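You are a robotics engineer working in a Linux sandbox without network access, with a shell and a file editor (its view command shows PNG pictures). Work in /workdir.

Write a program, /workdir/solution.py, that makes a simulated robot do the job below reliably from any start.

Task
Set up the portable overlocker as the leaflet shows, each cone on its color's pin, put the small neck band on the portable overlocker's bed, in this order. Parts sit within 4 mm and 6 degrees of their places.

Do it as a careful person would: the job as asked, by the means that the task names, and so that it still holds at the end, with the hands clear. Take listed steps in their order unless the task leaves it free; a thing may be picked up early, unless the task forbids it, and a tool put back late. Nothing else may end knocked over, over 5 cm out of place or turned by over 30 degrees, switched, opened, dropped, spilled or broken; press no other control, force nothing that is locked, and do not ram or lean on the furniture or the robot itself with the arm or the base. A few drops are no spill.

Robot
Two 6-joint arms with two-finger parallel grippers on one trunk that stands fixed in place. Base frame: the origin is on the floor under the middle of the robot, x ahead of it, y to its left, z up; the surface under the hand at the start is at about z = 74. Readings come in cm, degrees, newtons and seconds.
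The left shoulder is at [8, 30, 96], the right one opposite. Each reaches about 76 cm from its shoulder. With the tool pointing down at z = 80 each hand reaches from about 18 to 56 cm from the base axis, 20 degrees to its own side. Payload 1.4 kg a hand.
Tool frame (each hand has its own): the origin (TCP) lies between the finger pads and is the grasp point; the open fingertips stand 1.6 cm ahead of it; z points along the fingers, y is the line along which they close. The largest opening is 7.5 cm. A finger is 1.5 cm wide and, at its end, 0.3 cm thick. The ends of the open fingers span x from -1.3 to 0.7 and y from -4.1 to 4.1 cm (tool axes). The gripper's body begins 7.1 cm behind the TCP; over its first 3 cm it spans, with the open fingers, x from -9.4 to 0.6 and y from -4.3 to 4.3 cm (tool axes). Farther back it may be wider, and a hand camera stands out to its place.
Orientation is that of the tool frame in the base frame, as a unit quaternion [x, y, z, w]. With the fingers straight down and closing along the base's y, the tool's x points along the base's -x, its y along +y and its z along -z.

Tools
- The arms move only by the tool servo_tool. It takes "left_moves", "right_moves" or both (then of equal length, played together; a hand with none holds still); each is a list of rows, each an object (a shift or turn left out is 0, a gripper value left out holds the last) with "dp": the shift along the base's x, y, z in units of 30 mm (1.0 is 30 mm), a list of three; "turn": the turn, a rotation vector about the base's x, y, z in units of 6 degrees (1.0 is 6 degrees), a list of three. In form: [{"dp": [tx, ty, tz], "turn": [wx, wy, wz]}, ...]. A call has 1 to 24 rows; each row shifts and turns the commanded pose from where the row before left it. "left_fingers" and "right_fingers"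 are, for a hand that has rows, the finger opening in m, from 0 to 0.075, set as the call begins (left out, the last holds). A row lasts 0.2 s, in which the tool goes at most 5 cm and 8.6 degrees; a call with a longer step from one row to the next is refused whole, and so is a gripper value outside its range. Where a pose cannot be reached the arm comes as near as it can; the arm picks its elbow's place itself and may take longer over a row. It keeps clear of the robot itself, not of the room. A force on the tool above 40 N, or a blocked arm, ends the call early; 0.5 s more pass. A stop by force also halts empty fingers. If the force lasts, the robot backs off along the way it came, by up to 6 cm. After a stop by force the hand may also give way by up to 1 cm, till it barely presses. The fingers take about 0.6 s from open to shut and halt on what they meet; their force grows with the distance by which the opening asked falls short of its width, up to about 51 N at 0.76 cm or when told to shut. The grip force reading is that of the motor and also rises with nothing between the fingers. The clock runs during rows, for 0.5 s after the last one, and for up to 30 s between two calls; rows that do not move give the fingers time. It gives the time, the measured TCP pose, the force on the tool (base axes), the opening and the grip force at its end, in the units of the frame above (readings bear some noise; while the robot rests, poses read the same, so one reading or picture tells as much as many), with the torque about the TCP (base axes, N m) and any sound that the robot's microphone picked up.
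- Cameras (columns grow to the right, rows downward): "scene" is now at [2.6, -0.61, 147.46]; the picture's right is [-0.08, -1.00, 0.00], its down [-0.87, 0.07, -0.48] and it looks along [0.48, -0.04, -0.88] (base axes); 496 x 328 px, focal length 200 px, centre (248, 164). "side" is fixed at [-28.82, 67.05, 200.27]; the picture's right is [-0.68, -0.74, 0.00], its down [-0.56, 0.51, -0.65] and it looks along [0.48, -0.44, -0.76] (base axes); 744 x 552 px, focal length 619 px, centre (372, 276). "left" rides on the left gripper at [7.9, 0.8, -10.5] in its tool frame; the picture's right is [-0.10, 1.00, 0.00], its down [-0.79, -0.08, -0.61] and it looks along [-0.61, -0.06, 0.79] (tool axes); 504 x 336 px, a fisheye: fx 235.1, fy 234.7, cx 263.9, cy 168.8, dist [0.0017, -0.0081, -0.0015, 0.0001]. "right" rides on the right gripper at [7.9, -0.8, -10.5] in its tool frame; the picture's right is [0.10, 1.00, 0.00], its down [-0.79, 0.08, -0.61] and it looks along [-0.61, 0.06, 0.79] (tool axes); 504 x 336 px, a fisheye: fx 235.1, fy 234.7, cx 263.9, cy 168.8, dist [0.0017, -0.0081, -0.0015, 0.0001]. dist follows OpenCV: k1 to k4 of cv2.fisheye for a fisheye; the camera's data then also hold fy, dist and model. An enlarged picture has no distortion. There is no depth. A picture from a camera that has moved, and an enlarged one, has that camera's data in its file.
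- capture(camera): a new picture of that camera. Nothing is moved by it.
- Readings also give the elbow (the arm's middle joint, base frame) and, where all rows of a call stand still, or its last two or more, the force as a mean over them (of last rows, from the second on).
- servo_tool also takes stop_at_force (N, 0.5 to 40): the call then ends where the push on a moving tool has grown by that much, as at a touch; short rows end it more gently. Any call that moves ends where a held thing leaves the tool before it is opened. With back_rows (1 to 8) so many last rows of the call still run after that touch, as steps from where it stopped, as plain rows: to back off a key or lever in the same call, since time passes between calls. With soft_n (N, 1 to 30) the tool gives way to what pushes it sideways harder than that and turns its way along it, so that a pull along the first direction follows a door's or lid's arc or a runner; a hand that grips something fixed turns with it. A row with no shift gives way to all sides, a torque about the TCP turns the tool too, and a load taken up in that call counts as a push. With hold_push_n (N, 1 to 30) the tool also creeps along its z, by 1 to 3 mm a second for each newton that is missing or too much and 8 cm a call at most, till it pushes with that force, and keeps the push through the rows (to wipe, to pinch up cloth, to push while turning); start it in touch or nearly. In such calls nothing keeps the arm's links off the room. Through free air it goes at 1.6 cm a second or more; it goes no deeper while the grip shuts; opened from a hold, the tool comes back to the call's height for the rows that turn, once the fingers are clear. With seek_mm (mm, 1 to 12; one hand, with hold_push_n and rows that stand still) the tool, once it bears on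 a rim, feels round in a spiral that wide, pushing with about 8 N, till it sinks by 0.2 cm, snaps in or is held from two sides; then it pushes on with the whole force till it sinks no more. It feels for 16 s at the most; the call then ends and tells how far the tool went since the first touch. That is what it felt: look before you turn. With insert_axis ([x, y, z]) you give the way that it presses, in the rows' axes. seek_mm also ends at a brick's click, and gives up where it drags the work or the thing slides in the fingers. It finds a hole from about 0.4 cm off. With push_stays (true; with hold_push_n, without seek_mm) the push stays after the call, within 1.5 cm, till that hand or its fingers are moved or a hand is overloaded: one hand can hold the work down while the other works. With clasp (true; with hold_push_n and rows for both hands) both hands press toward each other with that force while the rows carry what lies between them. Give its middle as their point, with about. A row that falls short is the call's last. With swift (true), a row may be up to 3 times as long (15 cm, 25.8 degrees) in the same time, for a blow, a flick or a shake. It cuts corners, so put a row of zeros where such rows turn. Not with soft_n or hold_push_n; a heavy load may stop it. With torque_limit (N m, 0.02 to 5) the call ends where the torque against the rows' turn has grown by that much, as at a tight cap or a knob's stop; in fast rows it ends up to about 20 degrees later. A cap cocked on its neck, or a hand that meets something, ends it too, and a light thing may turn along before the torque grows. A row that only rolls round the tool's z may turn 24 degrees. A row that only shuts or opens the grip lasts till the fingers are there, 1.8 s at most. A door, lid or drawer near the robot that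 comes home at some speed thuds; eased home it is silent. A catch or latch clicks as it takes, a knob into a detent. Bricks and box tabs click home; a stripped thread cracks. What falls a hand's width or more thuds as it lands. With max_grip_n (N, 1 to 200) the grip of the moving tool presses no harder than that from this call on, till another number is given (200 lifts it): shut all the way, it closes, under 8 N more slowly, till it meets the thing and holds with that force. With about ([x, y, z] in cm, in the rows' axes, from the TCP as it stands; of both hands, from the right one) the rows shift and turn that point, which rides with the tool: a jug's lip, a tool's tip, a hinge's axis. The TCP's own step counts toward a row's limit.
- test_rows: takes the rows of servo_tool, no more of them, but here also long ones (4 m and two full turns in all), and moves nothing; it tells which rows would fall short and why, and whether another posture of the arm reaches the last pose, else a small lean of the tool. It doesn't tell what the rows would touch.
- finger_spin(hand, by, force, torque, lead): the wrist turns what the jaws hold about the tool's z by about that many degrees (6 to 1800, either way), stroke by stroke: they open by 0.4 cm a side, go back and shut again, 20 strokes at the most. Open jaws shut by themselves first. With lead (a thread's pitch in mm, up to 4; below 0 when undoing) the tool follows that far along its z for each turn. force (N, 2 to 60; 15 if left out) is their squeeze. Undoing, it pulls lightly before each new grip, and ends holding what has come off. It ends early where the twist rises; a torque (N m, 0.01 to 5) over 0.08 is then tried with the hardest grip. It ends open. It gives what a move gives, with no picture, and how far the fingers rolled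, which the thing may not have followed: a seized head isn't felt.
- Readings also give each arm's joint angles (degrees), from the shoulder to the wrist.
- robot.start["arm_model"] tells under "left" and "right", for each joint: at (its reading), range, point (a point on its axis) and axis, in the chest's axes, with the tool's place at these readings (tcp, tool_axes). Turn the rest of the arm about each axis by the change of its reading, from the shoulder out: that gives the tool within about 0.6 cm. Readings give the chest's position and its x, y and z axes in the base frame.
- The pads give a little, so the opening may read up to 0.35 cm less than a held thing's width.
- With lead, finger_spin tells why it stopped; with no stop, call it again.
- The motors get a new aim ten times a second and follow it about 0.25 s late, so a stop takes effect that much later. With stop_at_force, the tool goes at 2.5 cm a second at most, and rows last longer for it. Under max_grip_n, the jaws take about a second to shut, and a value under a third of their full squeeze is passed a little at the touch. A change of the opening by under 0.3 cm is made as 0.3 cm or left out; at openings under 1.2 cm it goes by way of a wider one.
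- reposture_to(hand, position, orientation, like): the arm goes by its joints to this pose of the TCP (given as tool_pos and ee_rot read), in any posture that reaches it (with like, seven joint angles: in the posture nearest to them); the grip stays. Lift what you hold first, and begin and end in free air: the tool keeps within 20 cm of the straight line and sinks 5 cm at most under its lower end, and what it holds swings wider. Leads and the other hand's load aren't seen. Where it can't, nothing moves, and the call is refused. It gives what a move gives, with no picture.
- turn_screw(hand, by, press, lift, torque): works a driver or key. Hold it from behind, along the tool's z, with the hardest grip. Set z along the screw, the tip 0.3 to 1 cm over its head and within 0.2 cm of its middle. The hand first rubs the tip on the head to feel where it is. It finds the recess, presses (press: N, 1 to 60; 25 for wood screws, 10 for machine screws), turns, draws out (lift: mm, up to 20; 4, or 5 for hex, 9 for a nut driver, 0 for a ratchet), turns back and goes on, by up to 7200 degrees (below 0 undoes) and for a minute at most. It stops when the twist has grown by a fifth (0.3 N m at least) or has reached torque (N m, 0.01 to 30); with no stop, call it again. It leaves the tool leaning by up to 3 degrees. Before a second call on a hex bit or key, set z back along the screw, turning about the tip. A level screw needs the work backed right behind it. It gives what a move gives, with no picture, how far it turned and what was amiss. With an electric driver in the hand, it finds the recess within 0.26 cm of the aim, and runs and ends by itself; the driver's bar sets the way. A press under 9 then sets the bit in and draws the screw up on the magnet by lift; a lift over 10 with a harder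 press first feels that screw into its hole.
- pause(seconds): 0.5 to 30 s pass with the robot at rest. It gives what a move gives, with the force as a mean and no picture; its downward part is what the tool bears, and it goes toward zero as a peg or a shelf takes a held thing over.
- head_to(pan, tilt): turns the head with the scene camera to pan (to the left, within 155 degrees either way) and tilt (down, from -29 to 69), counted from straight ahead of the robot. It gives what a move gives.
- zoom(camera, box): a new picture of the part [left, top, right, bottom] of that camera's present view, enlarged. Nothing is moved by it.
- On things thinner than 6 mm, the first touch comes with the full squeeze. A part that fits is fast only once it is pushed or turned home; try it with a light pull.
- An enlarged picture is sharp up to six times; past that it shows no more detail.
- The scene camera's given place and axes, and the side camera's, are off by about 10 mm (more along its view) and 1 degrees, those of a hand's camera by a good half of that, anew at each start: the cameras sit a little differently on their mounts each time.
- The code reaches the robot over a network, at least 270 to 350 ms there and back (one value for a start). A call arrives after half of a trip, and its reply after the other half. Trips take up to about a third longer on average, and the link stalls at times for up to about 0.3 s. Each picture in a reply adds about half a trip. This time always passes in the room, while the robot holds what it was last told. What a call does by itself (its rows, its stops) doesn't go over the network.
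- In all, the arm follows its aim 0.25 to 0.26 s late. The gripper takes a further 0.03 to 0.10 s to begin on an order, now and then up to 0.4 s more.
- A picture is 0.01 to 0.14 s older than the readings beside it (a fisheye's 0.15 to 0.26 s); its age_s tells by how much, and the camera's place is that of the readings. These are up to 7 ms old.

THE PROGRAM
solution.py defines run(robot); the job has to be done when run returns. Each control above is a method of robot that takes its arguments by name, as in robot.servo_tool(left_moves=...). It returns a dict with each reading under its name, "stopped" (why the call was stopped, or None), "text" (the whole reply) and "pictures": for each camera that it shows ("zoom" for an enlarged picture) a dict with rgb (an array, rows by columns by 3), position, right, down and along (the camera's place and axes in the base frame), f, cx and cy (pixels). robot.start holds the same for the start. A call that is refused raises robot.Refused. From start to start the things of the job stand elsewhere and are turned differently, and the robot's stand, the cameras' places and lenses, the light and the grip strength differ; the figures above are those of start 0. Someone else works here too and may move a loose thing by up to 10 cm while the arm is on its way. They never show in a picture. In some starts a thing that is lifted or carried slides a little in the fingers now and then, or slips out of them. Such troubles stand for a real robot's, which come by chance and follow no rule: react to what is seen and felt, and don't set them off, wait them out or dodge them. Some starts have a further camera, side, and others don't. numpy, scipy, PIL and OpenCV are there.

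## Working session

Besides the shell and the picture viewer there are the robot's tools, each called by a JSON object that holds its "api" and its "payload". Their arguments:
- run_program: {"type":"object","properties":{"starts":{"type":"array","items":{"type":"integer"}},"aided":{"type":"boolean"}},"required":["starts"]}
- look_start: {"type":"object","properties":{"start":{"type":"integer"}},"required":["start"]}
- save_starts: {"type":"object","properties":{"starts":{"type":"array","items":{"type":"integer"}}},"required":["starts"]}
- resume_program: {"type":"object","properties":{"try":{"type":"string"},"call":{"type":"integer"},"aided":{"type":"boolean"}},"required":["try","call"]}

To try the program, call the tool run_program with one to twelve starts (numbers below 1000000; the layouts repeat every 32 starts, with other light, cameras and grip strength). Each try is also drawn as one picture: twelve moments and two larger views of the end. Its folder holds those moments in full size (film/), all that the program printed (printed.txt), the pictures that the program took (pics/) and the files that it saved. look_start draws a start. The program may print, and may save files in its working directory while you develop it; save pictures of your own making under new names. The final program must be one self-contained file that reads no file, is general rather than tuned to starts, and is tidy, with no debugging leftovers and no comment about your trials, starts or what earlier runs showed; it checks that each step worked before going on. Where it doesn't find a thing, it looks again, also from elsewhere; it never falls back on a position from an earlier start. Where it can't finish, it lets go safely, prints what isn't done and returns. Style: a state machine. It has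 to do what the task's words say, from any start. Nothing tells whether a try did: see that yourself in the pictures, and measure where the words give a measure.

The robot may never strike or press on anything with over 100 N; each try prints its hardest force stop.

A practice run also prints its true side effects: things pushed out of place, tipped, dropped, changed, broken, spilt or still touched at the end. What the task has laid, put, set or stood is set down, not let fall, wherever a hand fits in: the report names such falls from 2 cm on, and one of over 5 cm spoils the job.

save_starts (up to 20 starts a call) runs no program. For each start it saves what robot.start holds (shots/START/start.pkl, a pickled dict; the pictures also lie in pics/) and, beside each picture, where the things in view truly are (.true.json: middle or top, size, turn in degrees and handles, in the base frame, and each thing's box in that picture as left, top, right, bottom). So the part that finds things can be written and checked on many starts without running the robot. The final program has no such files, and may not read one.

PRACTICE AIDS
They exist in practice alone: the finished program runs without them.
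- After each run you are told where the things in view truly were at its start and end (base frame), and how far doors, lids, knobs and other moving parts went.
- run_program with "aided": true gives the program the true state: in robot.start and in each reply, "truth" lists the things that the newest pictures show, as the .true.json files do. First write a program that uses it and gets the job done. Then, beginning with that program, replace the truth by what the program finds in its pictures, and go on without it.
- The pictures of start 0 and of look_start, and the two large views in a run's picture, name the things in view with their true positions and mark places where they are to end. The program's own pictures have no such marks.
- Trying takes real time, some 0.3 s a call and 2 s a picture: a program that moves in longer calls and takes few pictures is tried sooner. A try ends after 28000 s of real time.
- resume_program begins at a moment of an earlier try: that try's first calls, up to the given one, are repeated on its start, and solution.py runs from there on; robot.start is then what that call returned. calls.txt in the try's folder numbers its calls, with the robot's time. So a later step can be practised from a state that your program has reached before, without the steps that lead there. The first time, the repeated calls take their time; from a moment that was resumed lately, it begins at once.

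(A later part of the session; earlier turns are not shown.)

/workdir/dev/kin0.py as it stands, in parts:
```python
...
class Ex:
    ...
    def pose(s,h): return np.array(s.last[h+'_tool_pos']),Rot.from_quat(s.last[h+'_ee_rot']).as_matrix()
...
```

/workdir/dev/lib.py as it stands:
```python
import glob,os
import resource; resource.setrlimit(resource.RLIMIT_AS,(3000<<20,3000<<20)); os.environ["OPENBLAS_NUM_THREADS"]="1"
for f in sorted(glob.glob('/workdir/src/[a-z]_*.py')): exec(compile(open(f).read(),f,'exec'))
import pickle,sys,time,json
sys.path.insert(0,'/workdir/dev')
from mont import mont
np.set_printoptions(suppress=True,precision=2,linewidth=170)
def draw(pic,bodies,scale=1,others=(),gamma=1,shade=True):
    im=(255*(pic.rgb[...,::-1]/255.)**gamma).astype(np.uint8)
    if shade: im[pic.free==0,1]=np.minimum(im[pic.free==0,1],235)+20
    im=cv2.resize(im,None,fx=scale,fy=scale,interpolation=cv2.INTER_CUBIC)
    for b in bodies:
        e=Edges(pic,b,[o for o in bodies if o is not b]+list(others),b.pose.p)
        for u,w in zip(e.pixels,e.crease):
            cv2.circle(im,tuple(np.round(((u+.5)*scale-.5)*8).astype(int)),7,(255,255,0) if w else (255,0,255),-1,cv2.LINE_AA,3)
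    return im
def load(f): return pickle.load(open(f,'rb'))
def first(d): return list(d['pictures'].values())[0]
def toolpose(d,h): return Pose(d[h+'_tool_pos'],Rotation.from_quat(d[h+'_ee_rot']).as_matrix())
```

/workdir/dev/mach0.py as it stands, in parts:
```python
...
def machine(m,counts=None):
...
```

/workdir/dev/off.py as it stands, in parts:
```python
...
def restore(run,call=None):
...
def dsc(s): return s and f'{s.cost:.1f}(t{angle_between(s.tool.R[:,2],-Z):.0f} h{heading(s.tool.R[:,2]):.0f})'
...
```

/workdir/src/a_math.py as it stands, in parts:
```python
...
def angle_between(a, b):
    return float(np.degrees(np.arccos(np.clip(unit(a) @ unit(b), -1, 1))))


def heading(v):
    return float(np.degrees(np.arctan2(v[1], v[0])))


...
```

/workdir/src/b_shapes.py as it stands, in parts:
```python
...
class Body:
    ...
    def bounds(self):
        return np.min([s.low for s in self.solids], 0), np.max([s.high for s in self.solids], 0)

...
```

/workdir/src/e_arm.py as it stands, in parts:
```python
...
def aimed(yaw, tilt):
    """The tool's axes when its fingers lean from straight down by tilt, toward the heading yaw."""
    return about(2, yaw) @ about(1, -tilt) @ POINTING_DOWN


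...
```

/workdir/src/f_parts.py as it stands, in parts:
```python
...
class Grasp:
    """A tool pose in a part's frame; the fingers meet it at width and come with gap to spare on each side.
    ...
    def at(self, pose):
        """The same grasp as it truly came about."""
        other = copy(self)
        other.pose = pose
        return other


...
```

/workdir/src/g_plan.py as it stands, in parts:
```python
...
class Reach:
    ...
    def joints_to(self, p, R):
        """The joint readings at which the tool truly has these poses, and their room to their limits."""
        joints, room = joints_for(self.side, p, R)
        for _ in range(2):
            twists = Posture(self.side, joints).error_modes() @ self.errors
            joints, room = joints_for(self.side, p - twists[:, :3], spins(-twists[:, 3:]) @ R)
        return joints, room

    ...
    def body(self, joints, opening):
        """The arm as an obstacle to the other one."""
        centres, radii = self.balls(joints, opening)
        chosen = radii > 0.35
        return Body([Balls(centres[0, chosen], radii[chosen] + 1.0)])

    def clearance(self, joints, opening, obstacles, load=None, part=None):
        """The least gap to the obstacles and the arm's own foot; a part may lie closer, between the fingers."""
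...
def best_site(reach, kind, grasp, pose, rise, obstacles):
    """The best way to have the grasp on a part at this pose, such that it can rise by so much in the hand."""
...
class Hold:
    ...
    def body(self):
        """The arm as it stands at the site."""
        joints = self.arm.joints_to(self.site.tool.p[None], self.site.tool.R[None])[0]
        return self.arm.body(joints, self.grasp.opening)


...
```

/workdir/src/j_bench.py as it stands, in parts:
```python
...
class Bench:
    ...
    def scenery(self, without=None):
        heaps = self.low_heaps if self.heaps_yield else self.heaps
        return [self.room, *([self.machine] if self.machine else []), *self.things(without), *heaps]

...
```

View /workdir/tmp/m.jpg

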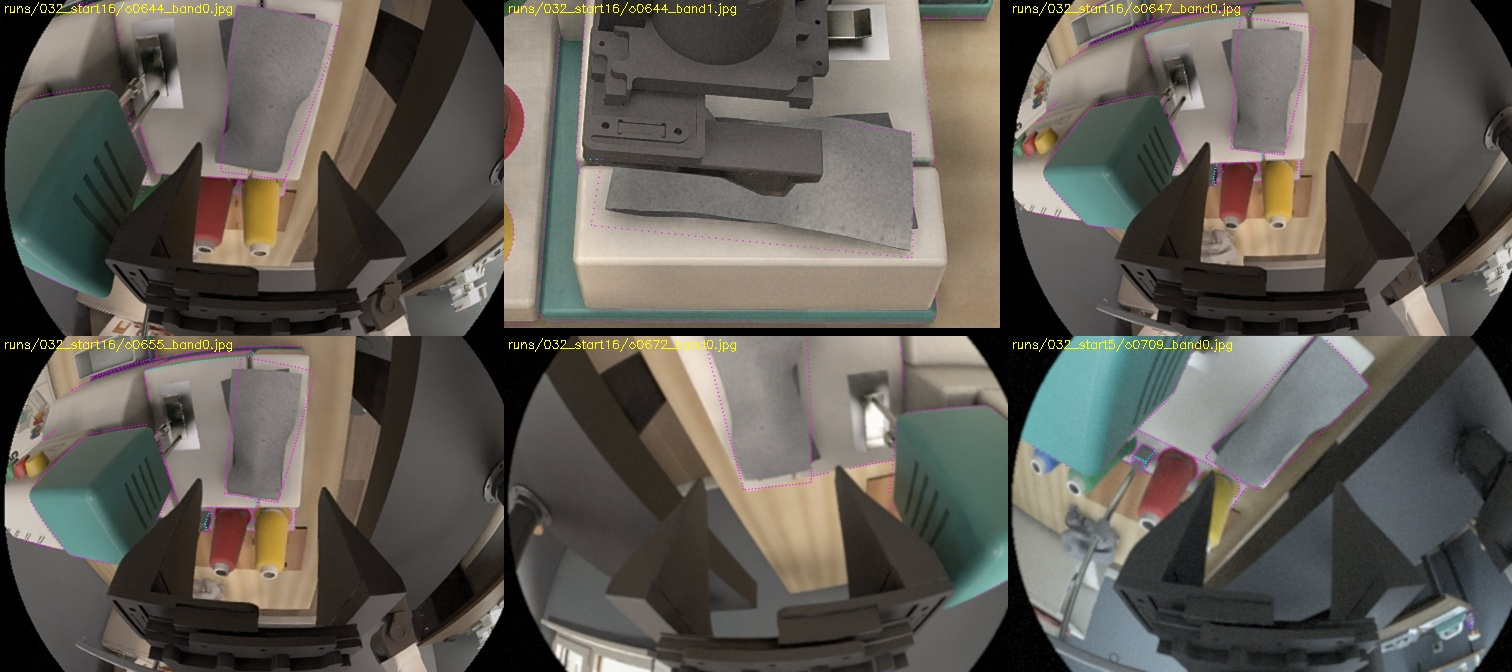

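```bash
cd /workdir && cat src/h_survey.py; sed -n 1,110p src/c_vision.py
```

```text
# --------------------------------------------------------------------------- finding things in the scene camera's view

TABLE_TOP, BOARD = 74.0, 0.8


def peaks(share, radius, count):
    """Pixels at the middles of the thickest patches, a radius apart."""
    heap = cv2.GaussianBlur(share[::2, ::2].astype(np.float32), (0, 0), radius / 5)
    floor, found = max(0.3 * heap.max(), 0.02), []
    while len(found) < count and heap.max() > floor:
        spot = cv2.minMaxLoc(heap)[3]
        found.append(2 * np.array(spot))
        cv2.circle(heap, spot, radius // 2, 0, -1)
    return found


def patches(mask, least):
    """The pixels of each connected patch of at least this size, the largest first."""
    _, labels, stats, _ = cv2.connectedComponentsWithStats(mask.astype(np.uint8))
    areas = stats[1:, cv2.CC_STAT_AREA]
    return [np.argwhere(labels == k + 1)[:, ::-1] for k in np.argsort(-areas) if areas[k] >= least]


def grown(mask, radius):
    return cv2.distanceTransform(1 - mask.astype(np.uint8), cv2.DIST_L2, 3) <= radius


def opened(mask, radius):
    """The part of the mask that is at least twice the radius wide."""
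    return grown(~grown(~mask, radius), radius)


def closed(mask, radius):
    return ~opened(~mask, radius)


def table_in(picture):
    """The table top's ranges in x and y."""
    wood = opened((picture.colour('wood') > 0.5) & (picture.value > 0.3), 3)
    x, y, _ = picture.on_level(patches(wood, 0)[0], TABLE_TOP).T
    near, far = np.percentile(x[np.abs(y) < 30], [0.5, 99.7])
    return np.array([(near, far), np.percentile(y[np.abs(x - far + 8) < 6], [0.3, 99.7])])


def over_table(picture, table, height=0.0):
    """A mask of the pixels that show what lies over the table at this height."""
    rows, columns = picture.free.shape
    spots = picture.on_level(np.dstack(np.meshgrid(np.arange(1, columns, 3), np.arange(1, rows, 3))), TABLE_TOP + height)
    inside = ((spots[..., :2] > table[:, 0]) & (spots[..., :2] < table[:, 1])).all(2)
    return cv2.resize(inside.astype(np.uint8), (columns, rows), interpolation=cv2.INTER_NEAREST) > 0


def likely_poses(picture, body, guesses, span, turn, others):
    """Scores and poses, the best first: each guess slid and turned until its colours fill its outline."""
    slides = np.linspace(-span, span, 11)
    twists = np.array([(x, y, 0, 0, 0, w) for x in slides for y in slides for w in {-turn, 0, turn}])
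    results = []
    for guess in guesses:
        pivot = guess(np.mean(body.bounds(), 0))
        edges = Edges(picture, body.at(guess), others, pivot)
        if len(edges) > 10:
            width = np.clip(0.2 * span * np.median(np.linalg.norm(edges.motion_across[:, :2], axis=1)), 2, 7)
            scores = edges.contrast(twists, width) / (edges.weights[~edges.crease].sum() + 8)
            results.append((scores.max(), guess.moved(twists[scores.argmax()], pivot)))
    return sorted(results, key=lambda result: -result[0])


def find_machine(picture, machine):
    """The machine's fit, searched round the teal patches."""
    head = np.array([0.2, -19.5, 24])
    spots = picture.on_level(peaks(picture.colour('teal'), 60, 3), TABLE_TOP + head[2])
    guesses = [upright(spot, yaw) @ Pose(-head) for spot in spots for yaw in range(0, 360, 12)]
    fits = []
    for _, pose in likely_poses(picture, machine, guesses, 4.0, 4, [])[:4]:
        fits.append(fit_pose(machine.at(pose), [picture], spread(1.5, (1.2, 1.2, 3)), pivot=pose(MACHINE_MIDDLE)))
    return max(fits, key=lambda fit: fit.quality, default=None)


def likeness(picture, kind, fit, others):
    """How well a fitted part agrees with the picture: by its edges, and by its colour within."""
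    inside = picture.silhouette(Body([Hull(kind.showy.pieces[0])], fit.pose))
    pixels = np.argwhere(inside)[:, ::-1][::7]
    if len(pixels) < 5:
        return 0.0
    points = picture.pose.p + picture.rays(pixels) * norm(fit.pose(kind.mark) - picture.pose.p)
    seen = ~np.any([body.hides(points, picture.pose.p) for body in [*others, *picture.blockers]], axis=0)
    fill = picture.colour(kind.colour)[pixels[seen, 1], pixels[seen, 0]].sum() / (seen.sum() + 0.1 * len(seen))
    return fit.quality * float(ramp(fill, 0.15, 0.6))


def resting_doubt(kind, pose, shift, turn, tilt):
    """The covariance of a part that lies on the table or a board."""
    doubt = spread((shift, shift, 0.4), (tilt, tilt, turn))
    flat = turned(np.diag([1, 1, 1, 1, 1, 0.01 if kind.round else 1]), pose.R)
    return flat @ doubt @ flat


def sight(picture, kind, pose, others, shift=0.5):
    """The likeness and pose of a part that is expected near this pose."""
    tilt = 5 if kind.round else 1
    fit = fit_pose(kind.body.at(pose), [picture], resting_doubt(kind, pose, shift, 4, tilt), others, pose(kind.middle))
    return likeness(picture, kind, fit, others) * (1.0 if pose.tilt < 45 else 0.85 ** (len(kind.rests) - 1)), fit.pose


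def changes(picture, before):
    """A mask of where the picture differs from an earlier one of the same view."""
    if before is None or before.free.shape != picture.free.shape or norm(before.c - picture.c) > 1:
        return np.zeros(picture.free.shape, bool)
    old, new = (np.log(cv2.GaussianBlur(p.image, (0, 0), 1.5) + 25) for p in (before, picture))
    return grown(opened(np.abs(new - old - np.median(new - old, (0, 1))).max(2) > 0.13, 3), 5)


def supports(picture, pixel, height, bodies):
    """The levels of the table and the bodies on which a point at this pixel may stand so high."""
    levels = np.arange(TABLE_TOP + 14, TABLE_TOP + 1.5, -0.2)
    feet, gaps = picture.on_level(pixel, levels[:, None] + height) - height * Z, np.ones(len(levels))
    for body in bodies:
        body.limit(feet, gaps)
    return [TABLE_TOP + BOARD / 2, *levels[1:][np.diff((gaps < 0.1).astype(int)) > 0]]


def sightings(picture, kind, table, open_area, others, count, fallen):
    """Likenesses and poses, the best first, of where parts of this kind may lie; fallen ones also on the others."""
    mark, sizes = kind.mark, np.sort(kind.showy.high - kind.showy.low)
    scale = picture.f[0] / (picture.pose.p[2] - TABLE_TOP - mark[2])
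    share = picture.colour(kind.colour)
    share = share * (open_area & ~opened(closed(share * open_area > 0.3, 6), 0.65 * scale * norm(sizes[:2])))
    guesses = []
    for rest in kind.rests if fallen or kind.round else kind.rests[:1]:
        height = rest(mark)[2]
        for spot in peaks(share * over_table(picture, table, BOARD / 2 + height), int(np.clip(4 * sizes[2], 24, 45)), 20):
            guesses += [Pose(picture.on_level(spot, level + height) - R @ mark, R)
                        for level in supports(picture, spot, height, others if fallen else []) for R in kind.turnings(rest, 15)]
    found = []
    for _, pose in likely_poses(picture, kind.body, guesses, np.clip(0.3 * sizes[2], 1.5, 3.5), 5, others):
        near = [(score, other) for score, other in found if norm(pose(mark) - other(mark)) < 2]
        if not any(score > 0.75 or angle_between(pose.R[:, 2], other.R[:, 2]) < 60 for score, other in near):
            found.append(sight(picture, kind, pose, others))
        if len(found) >= 4 + 5 * count or sum(score > 0.75 for score, _ in found) >= count:
            break
    score, pose = max(found, key=lambda result: result[0], default=(1, None))
    if score < 0.85 and not kind.round:
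        found += [sight(picture, kind, pose @ Pose(slide * X), others) for slide in (-4.5, -3, -1.5, 1.5, 3, 4.5)]
    return sorted(found, key=lambda result: -result[0])


def heap_over(picture, pixels, slope):
    """A hull for an unknown thing that fills these pixels and rises from its near foot at this slope."""
    eye = picture.pose.p
    edge = cv2.convexHull(pixels)[:, 0]
    edge = np.vstack([a + np.outer(midpoints(int(norm(b - a)) + 1), b - a) for a, b in zip(edge, np.roll(edge, -1, 0))])
    feet = picture.on_level(edge, TABLE_TOP)
    bearing, radius = np.arctan2(*(feet - eye).T[1::-1]), np.hypot(*(feet - eye).T[:2])
    nearest = np.where(np.abs(bearing[:, None] - bearing) < 0.01, radius, np.inf).min(1)
    share = slope * (radius - nearest) / (eye[2] - TABLE_TOP + slope * radius)
    return Body([Hull(np.vstack([feet[::12] - Z, (feet + share[:, None] * (eye - feet))[::12]]))])


def clutter_in(picture, table, open_area):
    """The pixels of each thing on the table that is neither wood nor a known part."""
    inner = table + [1.5, -1.5]
    backdrop = Body([Box(inner[0, 1] + np.array([-1, 0]), inner[1], (TABLE_TOP, TABLE_TOP + 32))])
    behind = picture.silhouette(backdrop) & (picture.value > 0.5)
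    area, glare = open_area & (over_table(picture, inner) | behind), picture.rgb.max(2) >= CLIPPED
    odd = (picture.colour('wood') < 0.3) & ~glare & area
    odd |= closed(odd, 14) & glare & area
    within = over_table(picture, inner + [[6, 0], [0, 0]])
    return [pixels for pixels in patches(opened(closed(opened(odd, 1), 5), 7), 900) if within[tuple(pixels.T[::-1])].sum() > 300]


def bare_spots(picture, table, open_area):
    """Points of the table top, a centimetre apart, and how far each is from anything but bare table."""
    red, green, _ = cv2.split(cv2.GaussianBlur(picture.image, (0, 0), 2) + 1)
    wood = (picture.colour('wood', 2) > 0.5) & open_area
    bare = wood & (green / red > np.median((green / red)[wood & over_table(picture, table)]) - 0.055)
    x, y = np.meshgrid(np.arange(*table[0]), np.arange(*table[1]))
    points = np.dstack([x, y, 0 * x + TABLE_TOP])
    free = np.pad(Picture.sample(bare.astype(np.uint8), picture.project(points)), 1)
    return points.reshape(-1, 3), cv2.distanceTransform(free, cv2.DIST_L2, 3)[1:-1, 1:-1].ravel()


# --------------------------------------------------------------------------- pictures

CONE_COLOURS = ('blue', 'green', 'red', 'yellow')
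COLOUR_NAMES = CONE_COLOURS + ('teal', 'white', 'grey', 'pale', 'dark', 'metal', 'lit')
HUES = {  # hue, its half range and the least saturation
    'blue': (218, 18, 0.36), 'green': (137, 20, 0.28), 'red': (356, 12, 0.36), 'yellow': (50, 11, 0.52),
    'teal': (178, 19, 0.22), 'wood': (37, 18, 0.15)}


def ramp(value, zero, one):
    return np.clip((value - zero) / (one - zero), 0, 1)


CLIPPED = 248


def white_in(rgb):
    """The colour of well-lit white in a picture that shows some."""
    pixels = np.asarray(rgb)[::2, ::2].reshape(-1, 3) + 1.0
    least = pixels.min(1)
    low, high = np.percentile(least, [95, 99])
    white = np.median(pixels[(least >= low) & (least <= high)], 0)
    for _ in range(3):
        shade = pixels / white
        plain = pixels[(np.ptp(shade, axis=1) < 0.13 * shade.max(1)) & (shade.min(1) > 0.6) & (pixels.max(1) < CLIPPED)]
        if len(plain) > 100:
            cast = np.median(plain / plain.mean(1, keepdims=True), 0)
            white = cast * white.min() / cast.min()
    return white


def round_kernel(radius):
    return cv2.getStructuringElement(cv2.MORPH_ELLIPSE, (2 * radius + 1,) * 2)


class Picture:
    """A camera picture with its place in the room and its white-balanced colour classes."""

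    def __init__(self, data, white=None):
        self.rgb = np.asarray(data['rgb'])
        self.f = np.array([data['f'], data.get('fy', data['f'])], float)
        self.c = np.array([data['cx'], data['cy']], float) - 0.5
        self.dist = data.get('dist')
        u, _, v = np.linalg.svd(np.array([data['right'], data['down'], data['along']], float).T)
        self.given = self.pose = Pose(data['position'], u @ v)
        self.image = cv2.GaussianBlur(self.rgb.astype(np.float32), (0, 0), 0.6)
        self.free = np.ones(self.rgb.shape[:2], np.uint8)
        self.free[:2], self.free[-2:], self.free[:, :2], self.free[:, -2:] = 0, 0, 0, 0
        if self.dist is not None:
            rows, columns = np.indices(self.free.shape)
            self.free[np.hypot(columns - self.c[0], rows - self.c[1]) > 1.06 * self.f[0]] = 0
        self.white = np.asarray(white_in(self.rgb) if white is None else white, np.float32)
        self.hue, self.saturation, self.value = cv2.split(cv2.cvtColor((self.image + 2) / self.white, cv2.COLOR_RGB2HSV))
        self.blockers, self.classes = [], {}

    def colour(self, name, blur=0.0):
        """How much each pixel looks like the colour, from 0 to 1."""
        if (name, blur) not in self.classes:
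            if blur:
                share = cv2.GaussianBlur(self.colour(name), (0, 0), blur)
            elif name in HUES:
                hue, spread, least = HUES[name]
                share = (ramp(np.abs(wrap(self.hue - hue)), spread + 4, spread - 4)
                         * ramp(self.saturation, least - 0.07, least + 0.07) * ramp(self.value, 0.1, 0.2))
            elif name == 'white':
                share = ramp(self.saturation, 0.32, 0.2) * ramp(self.value, 0.34, 0.58) * (1 - self.colour('wood'))
            elif name == 'grey':
                cold = ramp(np.abs(wrap(self.hue - 215)), 70, 40)
                bright = ramp(self.value - 0.2 * cold * ramp(self.saturation, 0.02, 0.08), 0.75, 0.9)
                share = (ramp(self.saturation - 0.1 * cold, 0.28, 0.16) * ramp(self.value, 0.08, 0.22)
                         * (1 - 0.6 * bright) * (1 - self.colour('wood')))
            elif name == 'pale':
                share = np.maximum(self.colour('white'), 0.35 * self.colour('grey'))
            elif name == 'dark':
                share = ramp(self.value, 0.5, 0.28) * ramp(self.saturation * self.value, 0.2, 0.1)
            elif name == 'lit':
                share = ramp(self.value / cv2.GaussianBlur(self.value, (0, 0), 3), 0.98, 1.07)
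            else:
                share = np.full_like(self.hue, 0.5)
            self.classes[name, blur] = share.astype(np.float32)
        return self.classes[name, blur]

    def bend(self, angle):
        k, square = self.dist, angle * angle
        return 1 + square * (k[0] + square * (k[1] + square * (k[2] + square * k[3])))

    def project(self, points):
        local = self.pose.local(points)
        if self.dist is None:
            return local[..., :2] / np.maximum(local[..., 2:], 0.05) * self.f + self.c
        radius = np.maximum(np.hypot(local[..., 0], local[..., 1]), 1e-9)
        angle = np.minimum(np.arctan2(radius, local[..., 2]), 1.6)
        return local[..., :2] * (angle * self.bend(angle) / radius)[..., None] * self.f + self.c

    def rays(self, pixels):
        flat = (np.asarray(pixels, float) - self.c) / self.f
        if self.dist is None:
            return unit(np.concatenate([flat, np.ones_like(flat[..., :1])], -1)) @ self.pose.R.T
        angle = radius = np.maximum(np.linalg.norm(flat, axis=-1, keepdims=True), 1e-9)
        for _ in range(4):
            angle = radius / self.bend(angle)
        return np.concatenate([flat / radius * np.sin(angle), np.cos(angle)], -1) @ self.pose.R.T

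    def on_level(self, pixels, z):
        """Where the pixels' rays meet the level plane at height z."""
        rays = self.rays(pixels)
        return self.pose.p + rays * ((z - self.pose.p[2]) / np.minimum(rays[..., 2:], -1e-3))
```

```bash
cd /workdir && sed -n 1,215p src/g_plan.py; grep -n -A8 "def aimed" src/*.py; grep -n -B1 -A22 "def hand_shapes" src/e_arm.py; cat dev/off.py
```

```text
# --------------------------------------------------------------------------- planning

FAR = 3.0  # clearance beyond this counts for nothing


class Reach:
    """One arm's geometry: its true tool pose is its reading plus error modes whose sizes are learnt on the way."""

    def __init__(self, side):
        self.side = side
        count = Posture(side, np.zeros(6)).error_modes().shape[-1]
        self.errors, self.doubt = np.r_[USUAL_SAG, np.zeros(count - 2)], np.eye(count)

    def true_poses(self, posture):
        twists = posture.error_modes() @ self.errors
        return posture.p + twists[:, :3], spins(twists[:, 3:]) @ posture.R

    def joints_to(self, p, R):
        """The joint readings at which the tool truly has these poses, and their room to their limits."""
        joints, room = joints_for(self.side, p, R)
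        for _ in range(2):
            twists = Posture(self.side, joints).error_modes() @ self.errors
            joints, room = joints_for(self.side, p - twists[:, :3], spins(-twists[:, 3:]) @ R)
        return joints, room

    def balls(self, joints, opening, load=None):
        """Centres and radii of the links, the hand and the points of its load, for each row of joints."""
        posture = Posture(self.side, joints)
        p, R = self.true_poses(posture)
        hand = hand_balls(self.side, round(opening, 1))
        if load is not None:
            hand = np.vstack([hand, np.c_[load, np.zeros(len(load))]])
        centres = p[:, None] + hand[:, :3] @ R.transpose(0, 2, 1)
        return np.concatenate([posture.link_balls(), centres], 1), np.r_[LINK_RADII, hand[:, 3]]

    def body(self, joints, opening):
        """The arm as an obstacle to the other one."""
        centres, radii = self.balls(joints, opening)
        chosen = radii > 0.35
        return Body([Balls(centres[0, chosen], radii[chosen] + 1.0)])

    def clearance(self, joints, opening, obstacles, load=None, part=None):
        """The least gap to the obstacles and the arm's own foot; a part may lie closer, between the fingers."""
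        centres, radii = self.balls(joints, opening, load)
        posture = Posture(self.side, joints)
        points, sizes = centres.reshape(-1, 3), np.tile(radii, len(centres))
        distances = sizes + FAR
        for body in obstacles:
            body.limit(points, distances)
        if part is not None:
            own = sizes + FAR
            part.limit(points, own)
            distances = np.minimum(distances, own + np.where(sizes < 0.7, 0.5, 0))
        gaps = (distances - sizes).reshape(len(centres), -1).min(1)
        foot = np.tile(arm_base(self.side), (len(centres), 1, 1))
        own = np.concatenate([foot, foot - 7 * Z, centres[:, :3]], 1)
        hand = np.arange(len(radii)) >= len(LINK_RADII) - 4
        apart = np.linalg.norm(centres[:, hand, None] - own[:, None], axis=-1) - radii[hand, None] - 6.0
        radius = ((posture.wrist - arm_base(self.side)) * posture.outward).sum(1)
        return np.min([gaps, apart.min((1, 2)), radius - 9], axis=0)


class Site:
    """A tool pose at a part, with the way by which the open hand comes or leaves."""

    def __init__(self, tool, way, cost):
        self.tool, self.way, self.cost = tool, way, cost


APPROACH = 7.0


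def best_site(reach, kind, grasp, pose, rise, obstacles):
    """The best way to have the grasp on a part at this pose, such that it can rise by so much in the hand."""
    frames = pose.R @ kind.symmetries
    p, R = pose.p + frames @ grasp.pose.p, frames @ grasp.pose.R
    if joints_for(reach.side, p, R)[1].max() < -8:
        return None
    joints, room = reach.joints_to(p, R)
    raised, raised_room = reach.joints_to(p + rise * Z, R)
    room = np.minimum(room, raised_room)
    keep = np.flatnonzero(room > 1)
    if not len(keep):
        return None
    part = kind.body.at(pose)
    gap = reach.clearance(joints[keep], grasp.opening, obstacles, part=part)
    keep, gap = keep[gap > 0.1], gap[gap > 0.1]
    if not len(keep):
        return None
    p, R, joints, raised, room = p[keep], R[keep], joints[keep], raised[keep], room[keep]
    for share in (0.3, 0.65, 1.0):
        gap = np.minimum(gap, reach.clearance(joints + share * (raised - joints), grasp.width, obstacles) - 0.2 * share)
    best = None
    for way in (-R[:, :, 2], unit(Z - R[:, :, 2]), np.tile(Z, (len(p), 1))):
        away, away_room = reach.joints_to(p + APPROACH * way, R)
        least = gap
        for share in (0.15, 0.35, 0.65, 1.0):
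            along = reach.joints_to(p + share * APPROACH * way, R)[0]
            least = np.minimum(least, reach.clearance(along, grasp.opening, obstacles, part=part) - 0.3 * share)
        slack = np.minimum(room, away_room)
        cost = (3 * ramp(least, 1.3, 0.1) ** 2 + 0.3 * ramp(least, FAR, 0) + 2 * ramp(slack, 14, 1) ** 2
                + 0.6 * (joints[:, 4] / 80) ** 2 + 0.3 * (joints[:, 5] / 110) ** 2)
        cost[(least < 0.1) | (slack < 1)] = np.inf
        k = cost.argmin()
        if cost[k] < (best.cost if best else np.inf):
            best = Site(Pose(p[k], R[k]), APPROACH * way[k], cost[k])
    return best


class Hold:
    """An arm's grasp on a part at one site; without a site the part is in the hand already."""

    def __init__(self, arm, grasp, site, cost):
        self.arm, self.grasp, self.site, self.cost = arm, grasp, site, cost

    def body(self):
        """The arm as it stands at the site."""
        joints = self.arm.joints_to(self.site.tool.p[None], self.site.tool.R[None])[0]
        return self.arm.body(joints, self.grasp.opening)


class Leg:
    """What is done in one grasp: the part is taken by the pick and brought to the target, at the place.

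    The target is its seat, a spot on the table, or a pose in the air where the taker takes it over.
    """

    def __init__(self, pick, target, place, cost, final=False, taker=None):
        self.arm, self.grasp, self.pick = pick.arm, pick.grasp, pick.site
        self.target, self.place, self.cost, self.final, self.taker = target, place, cost, final, taker


class Planner:
    """Plans how a part gets from where it is to its seat, over which it needs room to rise."""

    def __init__(self, arms, kind, start, goal, rise, obstacles, held=None):
        self.arms, self.kind, self.obstacles, self.held = arms, kind, obstacles, held
        self.start, self.goal, self.rise = start, goal, rise
        self.options = [(arm, grasp) for grasp in sorted(kind.grasps, key=lambda g: g.cost) for arm in arms]
        self.pick, self.place = lru_cache(None)(self.pick), lru_cache(None)(self.place)

    def hold(self, arm, grasp, pose, rise, cost, others=()):
        site = best_site(arm, self.kind, grasp, pose, rise, [*self.obstacles, *others])
        return site and Hold(arm, grasp, site, cost + site.cost)

    def pick(self, arm, grasp):
        return self.held or self.hold(arm, grasp, self.start, self.kind.lift, grasp.cost)

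    def place(self, arm, grasp):
        return self.hold(arm, grasp, self.goal, self.rise, grasp.sway)

    def direct(self):
        best = None
        for arm, grasp in [(self.held.arm, self.held.grasp)] if self.held else self.options:
            bound = best.cost if best else np.inf
            pick = grasp.cost + grasp.sway < bound and self.pick(arm, grasp)
            place = pick and pick.cost + grasp.sway < bound and self.place(arm, grasp)
            if place and pick.cost + place.cost < bound:
                best = Leg(pick, self.goal, place.site, pick.cost + place.cost, final=True)
        return best

    def few(self, find, extra):
        """The cheapest few holds of each arm at each width, with grasps that differ."""
        chosen = []
        for hold in sorted(filter(None, (find(*option) for option in self.options)), key=lambda h: h.cost + extra(h)):
            own = [h.grasp.pose for h in chosen if h.arm is hold.arm and h.grasp.width == hold.grasp.width]
            if len(own) < 5 and all(norm(hold.grasp.pose.twist_to(pose) * [6, 6, 6, 1, 1, 1]) > 17 for pose in own):
                chosen.append(Hold(hold.arm, hold.grasp, hold.site, hold.cost + extra(hold)))
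        return chosen

    def cheapest(self, holds, pose, rise, bound, others=()):
        """The best of these holds that also serves at the pose, and how it does, if cheaper than bound."""
        best = None
        for hold in holds:
            there = hold.cost < bound and self.hold(hold.arm, hold.grasp, pose, rise, hold.cost, others)
            if there and there.cost < bound:
                best, bound = (hold, there), there.cost
        return best or (None, None)

    def detour(self, stops, aloft, bound):
        """The first leg of the best plan with a change of grasp at one of the stops, if cheaper than bound."""
        picks = [self.held] if self.held else self.few(self.pick, lambda hold: 0)
        places = self.few(self.place, lambda hold: hold.grasp.cost)
        best, rise = None, 0.0 if aloft else self.kind.lift
        for stop, taker in product(stops, self.arms):
            takes = [hold for hold in places if hold.arm is taker]
            gives = [hold for hold in picks if not (aloft and hold.arm is taker)]
            if not takes or not gives:
                continue
            pick, down = self.cheapest(gives, stop, rise, bound - takes[0].cost)
            up = down and self.cheapest(takes, self.kind.settled(stop), rise, bound - down.cost,
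                                        [down.body()] if aloft else [])[1]
            if up and aloft:
                down = self.hold(pick.arm, pick.grasp, stop, rise, pick.cost, [up.body()])
            if up and down and down.cost + up.cost < bound:
                bound = down.cost + up.cost
                best = Leg(pick, stop, down.site, bound + DETOUR_COST, taker=up if aloft else None)
        return best

    def plan(self, table_stops, air_stops):
        best = self.direct()
        for stops, aloft in ((table_stops, False), (air_stops, True)):
            if not best or best.cost > 3.5 + 4 * (not best.final):
                best = self.detour(stops, aloft, best.cost - DETOUR_COST if best else np.inf) or best
        return best


DETOUR_COST = 1.0
JOINT_TRAVEL = np.array([0.7, 0.7, 0.6, 0.4, 0.3, 0.2])  # roughly the hand's way in cm per degree
PATH_MARGIN = 2.0


def travel(a, b):
src/e_arm.py:25:def aimed(yaw, tilt):
src/e_arm.py-26-    """The tool's axes when its fingers lean from straight down by tilt, toward the heading yaw."""
src/e_arm.py-27-    return about(2, yaw) @ about(1, -tilt) @ POINTING_DOWN
src/e_arm.py-28-
src/e_arm.py-29-
src/e_arm.py-30-def arm_base(side):
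src/e_arm.py-31-    return np.array([6.0, 30.0 * side, 96.0])
src/e_arm.py-32-
src/e_arm.py-33-
139-@lru_cache(maxsize=None)
140:def hand_shapes(opening):
141-    """The gripper, as it hides things from a camera."""
142-    hulls = [[(x, y, z) for x in (-9.4, 0.6) for y in (-4.5, 4.5) for z in (-6.3, -10)],
143-             [(x, y, z) for x in (-9.5, -1.2) for y in (-3.2, 3.2) for z in (-9, -17)]]
144-    for sign in (1, -1):
145-        for levels in ((FINGER_TIP, -1.3), (-1.3, -4.5), (-4.5, -5.8), (-5.8, -8.5)):
146-            hulls.append([(x, sign * (opening / 2 + y), z) for z in levels for thickness, edge in [finger_section(z)]
147-                          for x in (edge, 0.6) for y in (0, thickness)])
148-    return [Hull(corners, 0.15) for corners in hulls]
149-
150-
151-def finger_edges(opening):
152-    """The fingers' outline as their own camera sees it."""
153-    shapes = []
154-    for sign in (1, -1):
155-        def line(corners, outward, weight=1.0):
156-            return Wire([(x, sign * (opening / 2 + y), z) for x, y, z in corners], outward, 'dark', weight)
157-        shapes += [line([(0.6, 0.3, 1.45), (0.6, 0.81, -1.3), (0.6, 2.15, -4.5)], sign * Y),
158-                   line([(-0.76, 0, 1.2), (-1.88, 0.02, 0), (-3.3, 0.12, -1.5), (-4.63, 0.2, -3)], -sign * Y),
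159-                   line([(0.6, 0.1, FINGER_TIP), (0.6, 0.2, FINGER_TIP)], Z, 4.0)]
160-    return shapes
# offline: restore a snapshot as a Job without robot
exec(open('/workdir/dev/lib.py').read())
import io
def restore(run,call=None):
    d=glob.glob(f'/workdir/runs/{run}')[0]; st=load('/workdir/shots/0/start.pkl')
    class Fake:
        start=st
        class Refused(Exception): pass
    job=Job(Fake); kinds=[s.kind for s in job.steps]
    class U(pickle.Unpickler):
        def persistent_load(s,k): return Fake if k=='robot' else kinds[k]
        def find_class(s,m,n): return globals()[n] if n in globals() and not m.startswith(('numpy','scipy','builtins','copyreg')) else super().find_class(m,n)
    job.__dict__.update(U(open(f'{d}/snap{call}.pkl','rb')).load())
    for s in job.steps:
        if not hasattr(s,'rise'): s.rise=s.mouth-s.drop+1.8
    return job
def snaps(run): return sorted(int(f.split('snap')[-1][:-4]) for f in glob.glob(f'/workdir/runs/{run}/snap*'))
def dsc(s): return s and f'{s.cost:.1f}(t{angle_between(s.tool.R[:,2],-Z):.0f} h{heading(s.tool.R[:,2]):.0f})'
def course(job,arm,a,b,opening,part=None,grip=None):
    t=time.time(); c=Course(arm,a,b,opening,job.hands.obstacles(arm,part),part and grip(part.kind.skin)); p=c.find()
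    if p is None: return f'NONE {time.time()-t:.1f}s gaps {c.end_gaps}'
    p=np.array(p); fine=np.vstack([np.linspace(u,v,10) for u,v in zip(p,p[1:])]); P=Posture(arm.side,fine)
    return f'{len(p)}pt {travel(p[1:],p[:-1]).sum():.0f}/{travel(a,b):.0f} z{P.p[:,2].max():.0f} {time.time()-t:.1f}s'
def rehearse(job):
    t=time.time()
    try: job.plan()
    except Setback as e: return f'{e} {time.time()-t:.0f}s'
    l,part,arm=job.leg,job.part,job.leg.arm
    s=f"{job.step.name[-7:]} {l.cost:.1f} {arm.name[0]} w{l.grasp.width} {dsc(l.pick)} {dsc(l.place)} {'' if l.final else 'air' if l.taker else 'table'} {time.time()-t:.0f}s"
    if l.pick:
        grip=l.pick.tool.inv()@part.pose; rise=job.step.rise if l.final else 0 if l.taker else part.kind.lift
        s+=' | '+course(job,arm,arm.joints,arm.posture_for(l.pick.tool.shifted(l.pick.way)),l.grasp.opening)
        s+=' | '+course(job,arm,arm.posture_for(l.pick.tool.shifted(part.kind.lift*Z)),arm.posture_for(l.place.tool.shifted(rise*Z)),l.grasp.width,part,grip)
    return s
if __name__=='__main__' and len(sys.argv)>1:
    for a in sys.argv[1:]:
        run,calls=(a.split('@')+[''])[:2]
        for c in map(int,calls.split(',')) if calls else snaps(run): print(run[9:],c,rehearse(restore(run,c)),flush=True)
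```

```bash
cd /workdir && sed -n 95,138p src/e_arm.py; cat > tmp/t12.py <<'E'
__name__='x'
exec(open('/workdir/dev/off.py').read())
job=restore('032_start12',101); h=job.hands
step=job.steps[1]; part=[p for p in h.parts if p.kind is step.kind][0]
goal=h.machine.pose@step.seat; obs=h.scenery(part); print(goal.p,goal.yaw, [ (np.round(b.bounds()[0]),np.round(b.bounds()[1])) for b in h.heaps])
for arm in job.arms:
  for (sx,sy) in ((1,1),(1,-1)):
    for tilt in range(-70,71,10):
      yaw=-45*sy
      g=Grasp((5.03*sx,1.78*sy,2.8),aimed(yaw,tilt),0.9,0,0.7)
      frames = goal.R @ step.kind.symmetries
      p, R = goal.p + frames @ g.pose.p, frames @ g.pose.R
      j,room=arm.joints_to(p,R); j2,room2=arm.joints_to(p+step.rise*Z,R)
      gap=arm.clearance(j,g.opening,obs); gap2=arm.clearance(j,g.opening,[],part=step.kind.body.at(goal))
      s=best_site(arm,step.kind,g,goal,step.rise,obs)
      if room.max()>-5: print(arm.name,sy,tilt,room.round(),room2.round(),gap.round(1),gap2.round(1),dsc(s))
for arm in job.arms:
    for g in step.kind.grasps:
      frames = goal.R @ step.kind.symmetries
      p, R = goal.p + frames @ g.pose.p, frames @ g.pose.R
      j,room=arm.joints_to(p,R)
      if room.max()>-3: k=room.argmax(); print(arm.name,g.pose.p.round(1),round(angle_between(R[k][:,2],-Z)),round(heading(R[k][:,2])),room[k].round(),arm.clearance(j,g.opening,obs)[k].round(1))
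E
python tmp/t12.py | head -70
```

```text
    wrist = p - R @ WRIST_TO_TCP - arm_base(side)
    azimuth, radius = np.degrees(np.arctan2(wrist[:, 1], wrist[:, 0])), np.hypot(wrist[:, 0], wrist[:, 1])
    local = about(2, -azimuth) @ R
    lean = (np.degrees(np.arctan2(local[:, 0, 2], local[:, 2, 2])) + 60) % 360 - 60
    rest = POINTING_DOWN @ about(1, 180 - lean) @ local
    yaw = np.degrees(np.arctan2(-rest[:, 1, 2], rest[:, 2, 2]))
    roll = np.degrees(np.arctan2(-rest[:, 0, 1], rest[:, 0, 0]))
    out, up = radius - 2 - WRIST_LINK * np.sin(np.radians(lean)), wrist[:, 2] - WRIST_LINK * np.cos(np.radians(lean))
    lower = np.hypot(FOREARM, FOREARM_OFFSET)
    cosine = (out ** 2 + up ** 2 - UPPER_ARM ** 2 - lower ** 2) / (2 * UPPER_ARM * lower)
    bend = np.arccos(np.clip(cosine, -1, 1))
    shoulder = np.degrees(np.arctan2(out, up) - np.arctan2(lower * np.sin(bend), UPPER_ARM + lower * np.cos(bend)))
    elbow = np.degrees(bend + np.arctan2(FOREARM_OFFSET, FOREARM))
    joints = np.c_[azimuth, shoulder, elbow, lean - shoulder - elbow, yaw, roll]
    room = np.minimum(joints - JOINT_LOW, JOINT_HIGH - joints)
    room[:, 2] = np.minimum(room[:, 2], 400 * (1 - cosine) - 6)
    return joints, np.minimum(room.min(1), 2 * (radius - 10))


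def finger_section(z):
    """A finger's thickness and the x of its slanted edge, at this z of the tool frame."""
    levels = [-7, -5.8, -4.5, -1.3, FINGER_TIP]
    return np.interp(z, levels, [2.8, 2.7, 2.15, 0.81, 0.29]), np.interp(z, levels, [-8.8, -8.4, -6.3, -3.1, -0.45])


@lru_cache(maxsize=None)
def hand_balls(side, opening):
    """Rows of x, y, z and radius of the balls that stand for the gripper and its camera."""
    balls = []
    for z in (1.43, 0.9, 0.2, -0.6, -1.5, -2.5, -3.6, -4.8, -6.2):
        thickness, edge = finger_section(z)
        radius = thickness / 2
        count = int(np.ceil((0.6 - edge - thickness) / max(0.55, 0.9 * thickness))) + 1
        balls += [(x, sign * (opening / 2 + radius), z, radius)
                  for x in np.linspace(edge + radius, 0.6 - radius, count) for sign in (1, -1)]
    balls += [(finger_section(z)[1] + 0.3, sign * (opening / 2 + 0.3), z, 0.3)
              for z in np.arange(-7, -0.5, 0.7) for sign in (1, -1)]
    balls += [(x, y, -8.5, 1.7) for x in (-8, -5.6, -3.2, -0.8) for y in (-3, -1, 1, 3)]
    balls += [(x, y, -7.7, 0.8) for x in (-8.8, 0) for y in (-3.7, -1.9, 0, 1.9, 3.7)]
    balls += [(-4.4, 0, -11.6, 3.6), (-4.4, 0, -14.2, 3.6), (-8.2, 0, -11.3, 2.4), (8.5, 0.8 * side, -11.3, 2.3)]
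    balls += [(x, 0.09 * x * side, -9.5 - 0.2 * x, 1.0) for x in (0.5, 2, 3.5, 5)]
    return np.array(balls)


[63.41 12.14 75.2 ] 89.74163960239848 [(array([ 70., -66.,  73.]), array([134.,  -0., 102.])), (array([39., 49., 73.]), array([60., 69., 88.])), (array([ 40., -53.,  73.]), array([ 58., -41.,  86.]))]
left 1 40 [  29. -641.] [  26. -653.] [-6.2 -6. ] [0.5 2.3] None
left 1 50 [  41. -741.] [  41. -749.] [-8.  -5.1] [0.3 3. ] None
left 1 60 [  31. -846.] [  31. -849.] [-6.5 -4.8] [0.1 3. ] None
left 1 70 [  22. -951.] [  22. -948.] [-6.1 -5.1] [0.2 3. ] None
left -1 30 [-564.    0.] [-577.  -13.] [-6.  -4.2] [2.  0.6] None
left -1 40 [-709.   46.] [-719.   44.] [-6.7 -7. ] [2.5 0.5] None
left -1 50 [-851.   55.] [-857.   58.] [-7.1 -7.8] [3.  0.3] None
left -1 60 [-985.   57.] [-985.   57.] [-7.7 -7.1] [3.  0.1] None
left -1 70 [-1106.    46.] [-1100.    50.] [-8.4 -6.1] [3.  0.2] None
right 1 60 [   -3. -1495.] [   -2. -1494.] [-6.5 -5.3] [0.1 3. ] None
right 1 70 [   33. -1636.] [   36. -1629.] [-6.1 -5.4] [0.2 3. ] None
left [-5.4 -0.6  3.8] 30 0 33.0 -4.0
left [-5.4 -0.7  3.7] 35 0 46.0 -5.8
left [-5.4 -0.8  3.7] 40 0 55.0 -6.1
left [-5.4 -0.8  3.6] 45 0 58.0 -6.0
left [-5.4 -0.9  3.5] 50 0 60.0 -5.9
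left [-5.4 -1.1  3.9] 25 0 9.0 -3.0
left [-5.4 -1.1  3.8] 30 0 36.0 -4.5
left [-5.4 -1.2  3.7] 35 0 49.0 -6.1
left [-5.4 -1.3  3.7] 40 0 56.0 -6.1
left [-5.4 -1.3  3.6] 45 0 59.0 -6.0
left [-5.4 -1.4  3.5] 50 0 61.0 -5.9
left [ 5.4 -0.7  3.7] 35 0 10.0 -5.1
left [ 5.4 -0.8  3.7] 40 0 35.0 -5.5
left [ 5.4 -0.8  3.6] 45 0 47.0 -5.6
left [ 5.4 -0.9  3.5] 50 0 52.0 -5.7
left [ 5.4 -1.2  3.7] 35 0 22.0 -5.3
left [ 5.4 -1.3  3.7] 40 0 38.0 -5.5
left [ 5.4 -1.3  3.6] 45 0 49.0 -5.6
left [ 5.4 -1.4  3.5] 50 0 53.0 -5.5
```

View /workdir/runs/032_start12/film.png

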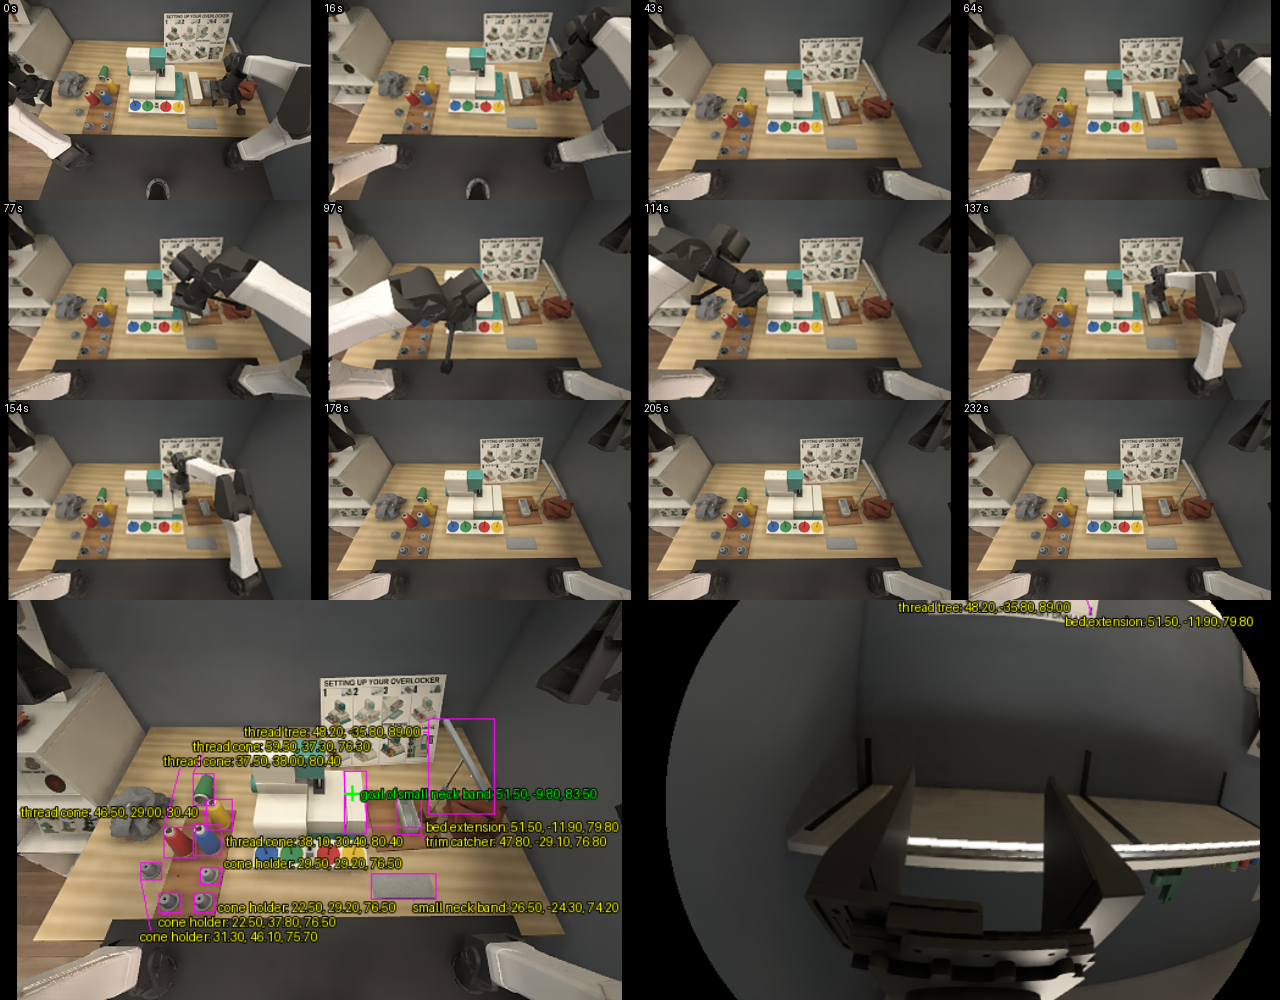

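```bash
cd /workdir && cat > tmp/t12.py <<'E'
__name__='x'
exec(open('/workdir/dev/off.py').read())
job=restore('032_start12',101); h=job.hands
step=job.steps[1]; part=[p for p in h.parts if p.kind is step.kind][0]
goal=h.machine.pose@step.seat; obs=h.scenery(part)
for arm in job.arms:
  for (sy,yaw0) in ((1,-45),(1,135),(-1,45),(-1,-135)):
   for dy in (-15,0,15):
    for tilt in range(-70,81,10):
      yaw=yaw0+dy
      g=Grasp((5.03,1.78*sy,2.8),aimed(yaw,tilt),0.9,0,0.7)
      frames = goal.R @ step.kind.symmetries
      p, R = goal.p + frames @ g.pose.p, frames @ g.pose.R
      j,room=arm.joints_to(p,R); j2,room2=arm.joints_to(p+step.rise*Z,R)
      gap=arm.clearance(j,g.opening,obs); gap2=arm.clearance(j,g.opening,[],part=step.kind.body.at(goal))
      s=best_site(arm,step.kind,g,goal,step.rise,obs)
      k=room.argmax()
      if room[k]>-25 and gap[k]>-3: print(arm.name,sy,yaw,tilt,round(heading(R[k][:,2])),room[k].round(),room2[k].round(),gap[k].round(1),gap2[k].round(1),dsc(s))
print()
for arm in job.arms:
    for g in step.kind.grasps:
      frames = goal.R @ step.kind.symmetries
      p, R = goal.p + frames @ g.pose.p, frames @ g.pose.R
      j,room=arm.joints_to(p,R); gap=arm.clearance(j,g.opening,obs)
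      for k in (0,1):
        if room[k]>-70 and gap[k]>-1: print(arm.name,g.pose.p.round(1),round(angle_between(R[k][:,2],-Z)),round(heading(R[k][:,2])),room[k].round(),gap[k].round(1))
E
python tmp/t12.py | head -70; sed -n 1,24p src/e_arm.py
```

```text
left -1 30 -60 -60 -18.0 -18.0 0.1 0.1 None
left -1 30 -50 -60 -13.0 -13.0 0.6 0.2 None
left -1 30 -40 -60 -9.0 -9.0 -0.0 0.1 None
left -1 30 -30 -60 -8.0 -8.0 -0.3 0.1 None
left -1 30 -20 -60 -8.0 -19.0 -0.1 0.1 None
left -1 -150 40 -60 0.0 -11.0 -0.3 0.1 None
left -1 -150 50 -60 37.0 35.0 -0.3 0.2 None
left -1 -150 60 -60 35.0 35.0 -0.1 0.1 None
left -1 -150 70 -60 27.0 27.0 -2.1 0.3 None
left -1 -135 40 -45 36.0 33.0 -1.2 0.5 None
left -1 -135 50 -45 52.0 53.0 -0.8 0.3 None
left -1 -135 60 -45 48.0 48.0 -1.0 0.1 None
left -1 -135 70 -45 43.0 43.0 -2.1 0.2 None
left -1 -120 30 -30 -4.0 -17.0 -2.2 0.6 None
left -1 -120 40 -30 46.0 44.0 -2.3 0.8 None
left -1 -120 50 -30 55.0 58.0 -2.2 0.6 None
left -1 -120 60 -30 57.0 61.0 -2.2 0.4 None
left -1 -120 70 -30 45.0 48.0 -2.1 -0.2 None
right 1 150 60 60 20.0 20.0 -2.9 0.1 None



# --------------------------------------------------------------------------- the arms' build

# Joints: azimuth, shoulder, elbow, wrist pitch, wrist yaw, roll.
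JOINT_LOW = np.array([-125, -85, 14, -88, -84, -118.0])
JOINT_HIGH = np.array([125, 112, 170, 88, 84, 118.0])
UPPER_ARM, FOREARM, FOREARM_OFFSET, WRIST_LINK = 26.4, 24.5, 6.0, 7.43
WRIST_TO_TCP, HAND_WEIGHT_AT = np.array([4.4, 0, 16.6]), np.array([1.5, 0, 6])
POINTING_DOWN = np.diag([-1.0, 1, -1])
MAX_OPENING, FINGER_TIP = 7.5, 1.6


def about(axis, angles):
    """Rotation matrices about a coordinate axis (0, 1 or 2), one for each angle."""
    angles = np.radians(np.asarray(angles, float))
    a, b = (axis + 1) % 3, (axis + 2) % 3
    result = np.zeros(angles.shape + (3, 3))
    result[..., axis, axis] = 1
    result[..., a, a] = result[..., b, b] = np.cos(angles)
    result[..., b, a], result[..., a, b] = np.sin(angles), -np.sin(angles)
    return result
```

```bash
cd /workdir && cat > dev/bias.py <<'E'
import sys,re,glob
import numpy as np
np.set_printoptions(precision=2,suppress=True)
num=r'-?\d+\.?\d*'
R={}
for pat in sys.argv[1:]:
  for d in sorted(glob.glob(f'/workdir/runs/{pat}*/')):
    on=False; err=None
    for l in open(d+'log.txt'):
        if '== PLAN' in l:
            m=re.findall(r'\(t(\d+) h(-?\d+)\)',l); h=np.radians(float(m[-1][1])); t=int(m[-1][0])
        if '== SEAT' in l: on=l.split()[-1]
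        elif '== ' in l: on=False
        if on and 'refit' in l and 'err' in l: err=np.array(re.findall(num,l.split('err')[1].split(']')[0]),float)
        if on and 'lower F3' in l and err is not None:
            R.setdefault((on,round(np.degrees(h)/90) if on=='catcher' else 0),[]).append([err[0]*np.cos(h)+err[1]*np.sin(h),-err[0]*np.sin(h)+err[1]*np.cos(h),err[2]]); err=None
for k,v in R.items(): print(k,len(v),np.median(v,0),np.std(v,0))
E
python dev/bias.py 030 032
```

```text
('extension', 0) 20 [ 0.    0.03 -0.03] [0.05 0.05 0.04]
('catcher', 1) 22 [0.08 0.02 0.08] [0.05 0.04 0.05]
('holder', 0) 75 [-0.02  0.01 -0.02] [0.04 0.03 0.05]
('cone', 0) 72 [-0.02  0.02 -0.01] [0.06 0.04 0.05]
('tree', 0) 18 [ 0.    0.02 -0.01] [0.05 0.09 0.04]
('catcher', 0) 17 [ 0.11 -0.04 -0.11] [0.09 0.04 0.08]
```

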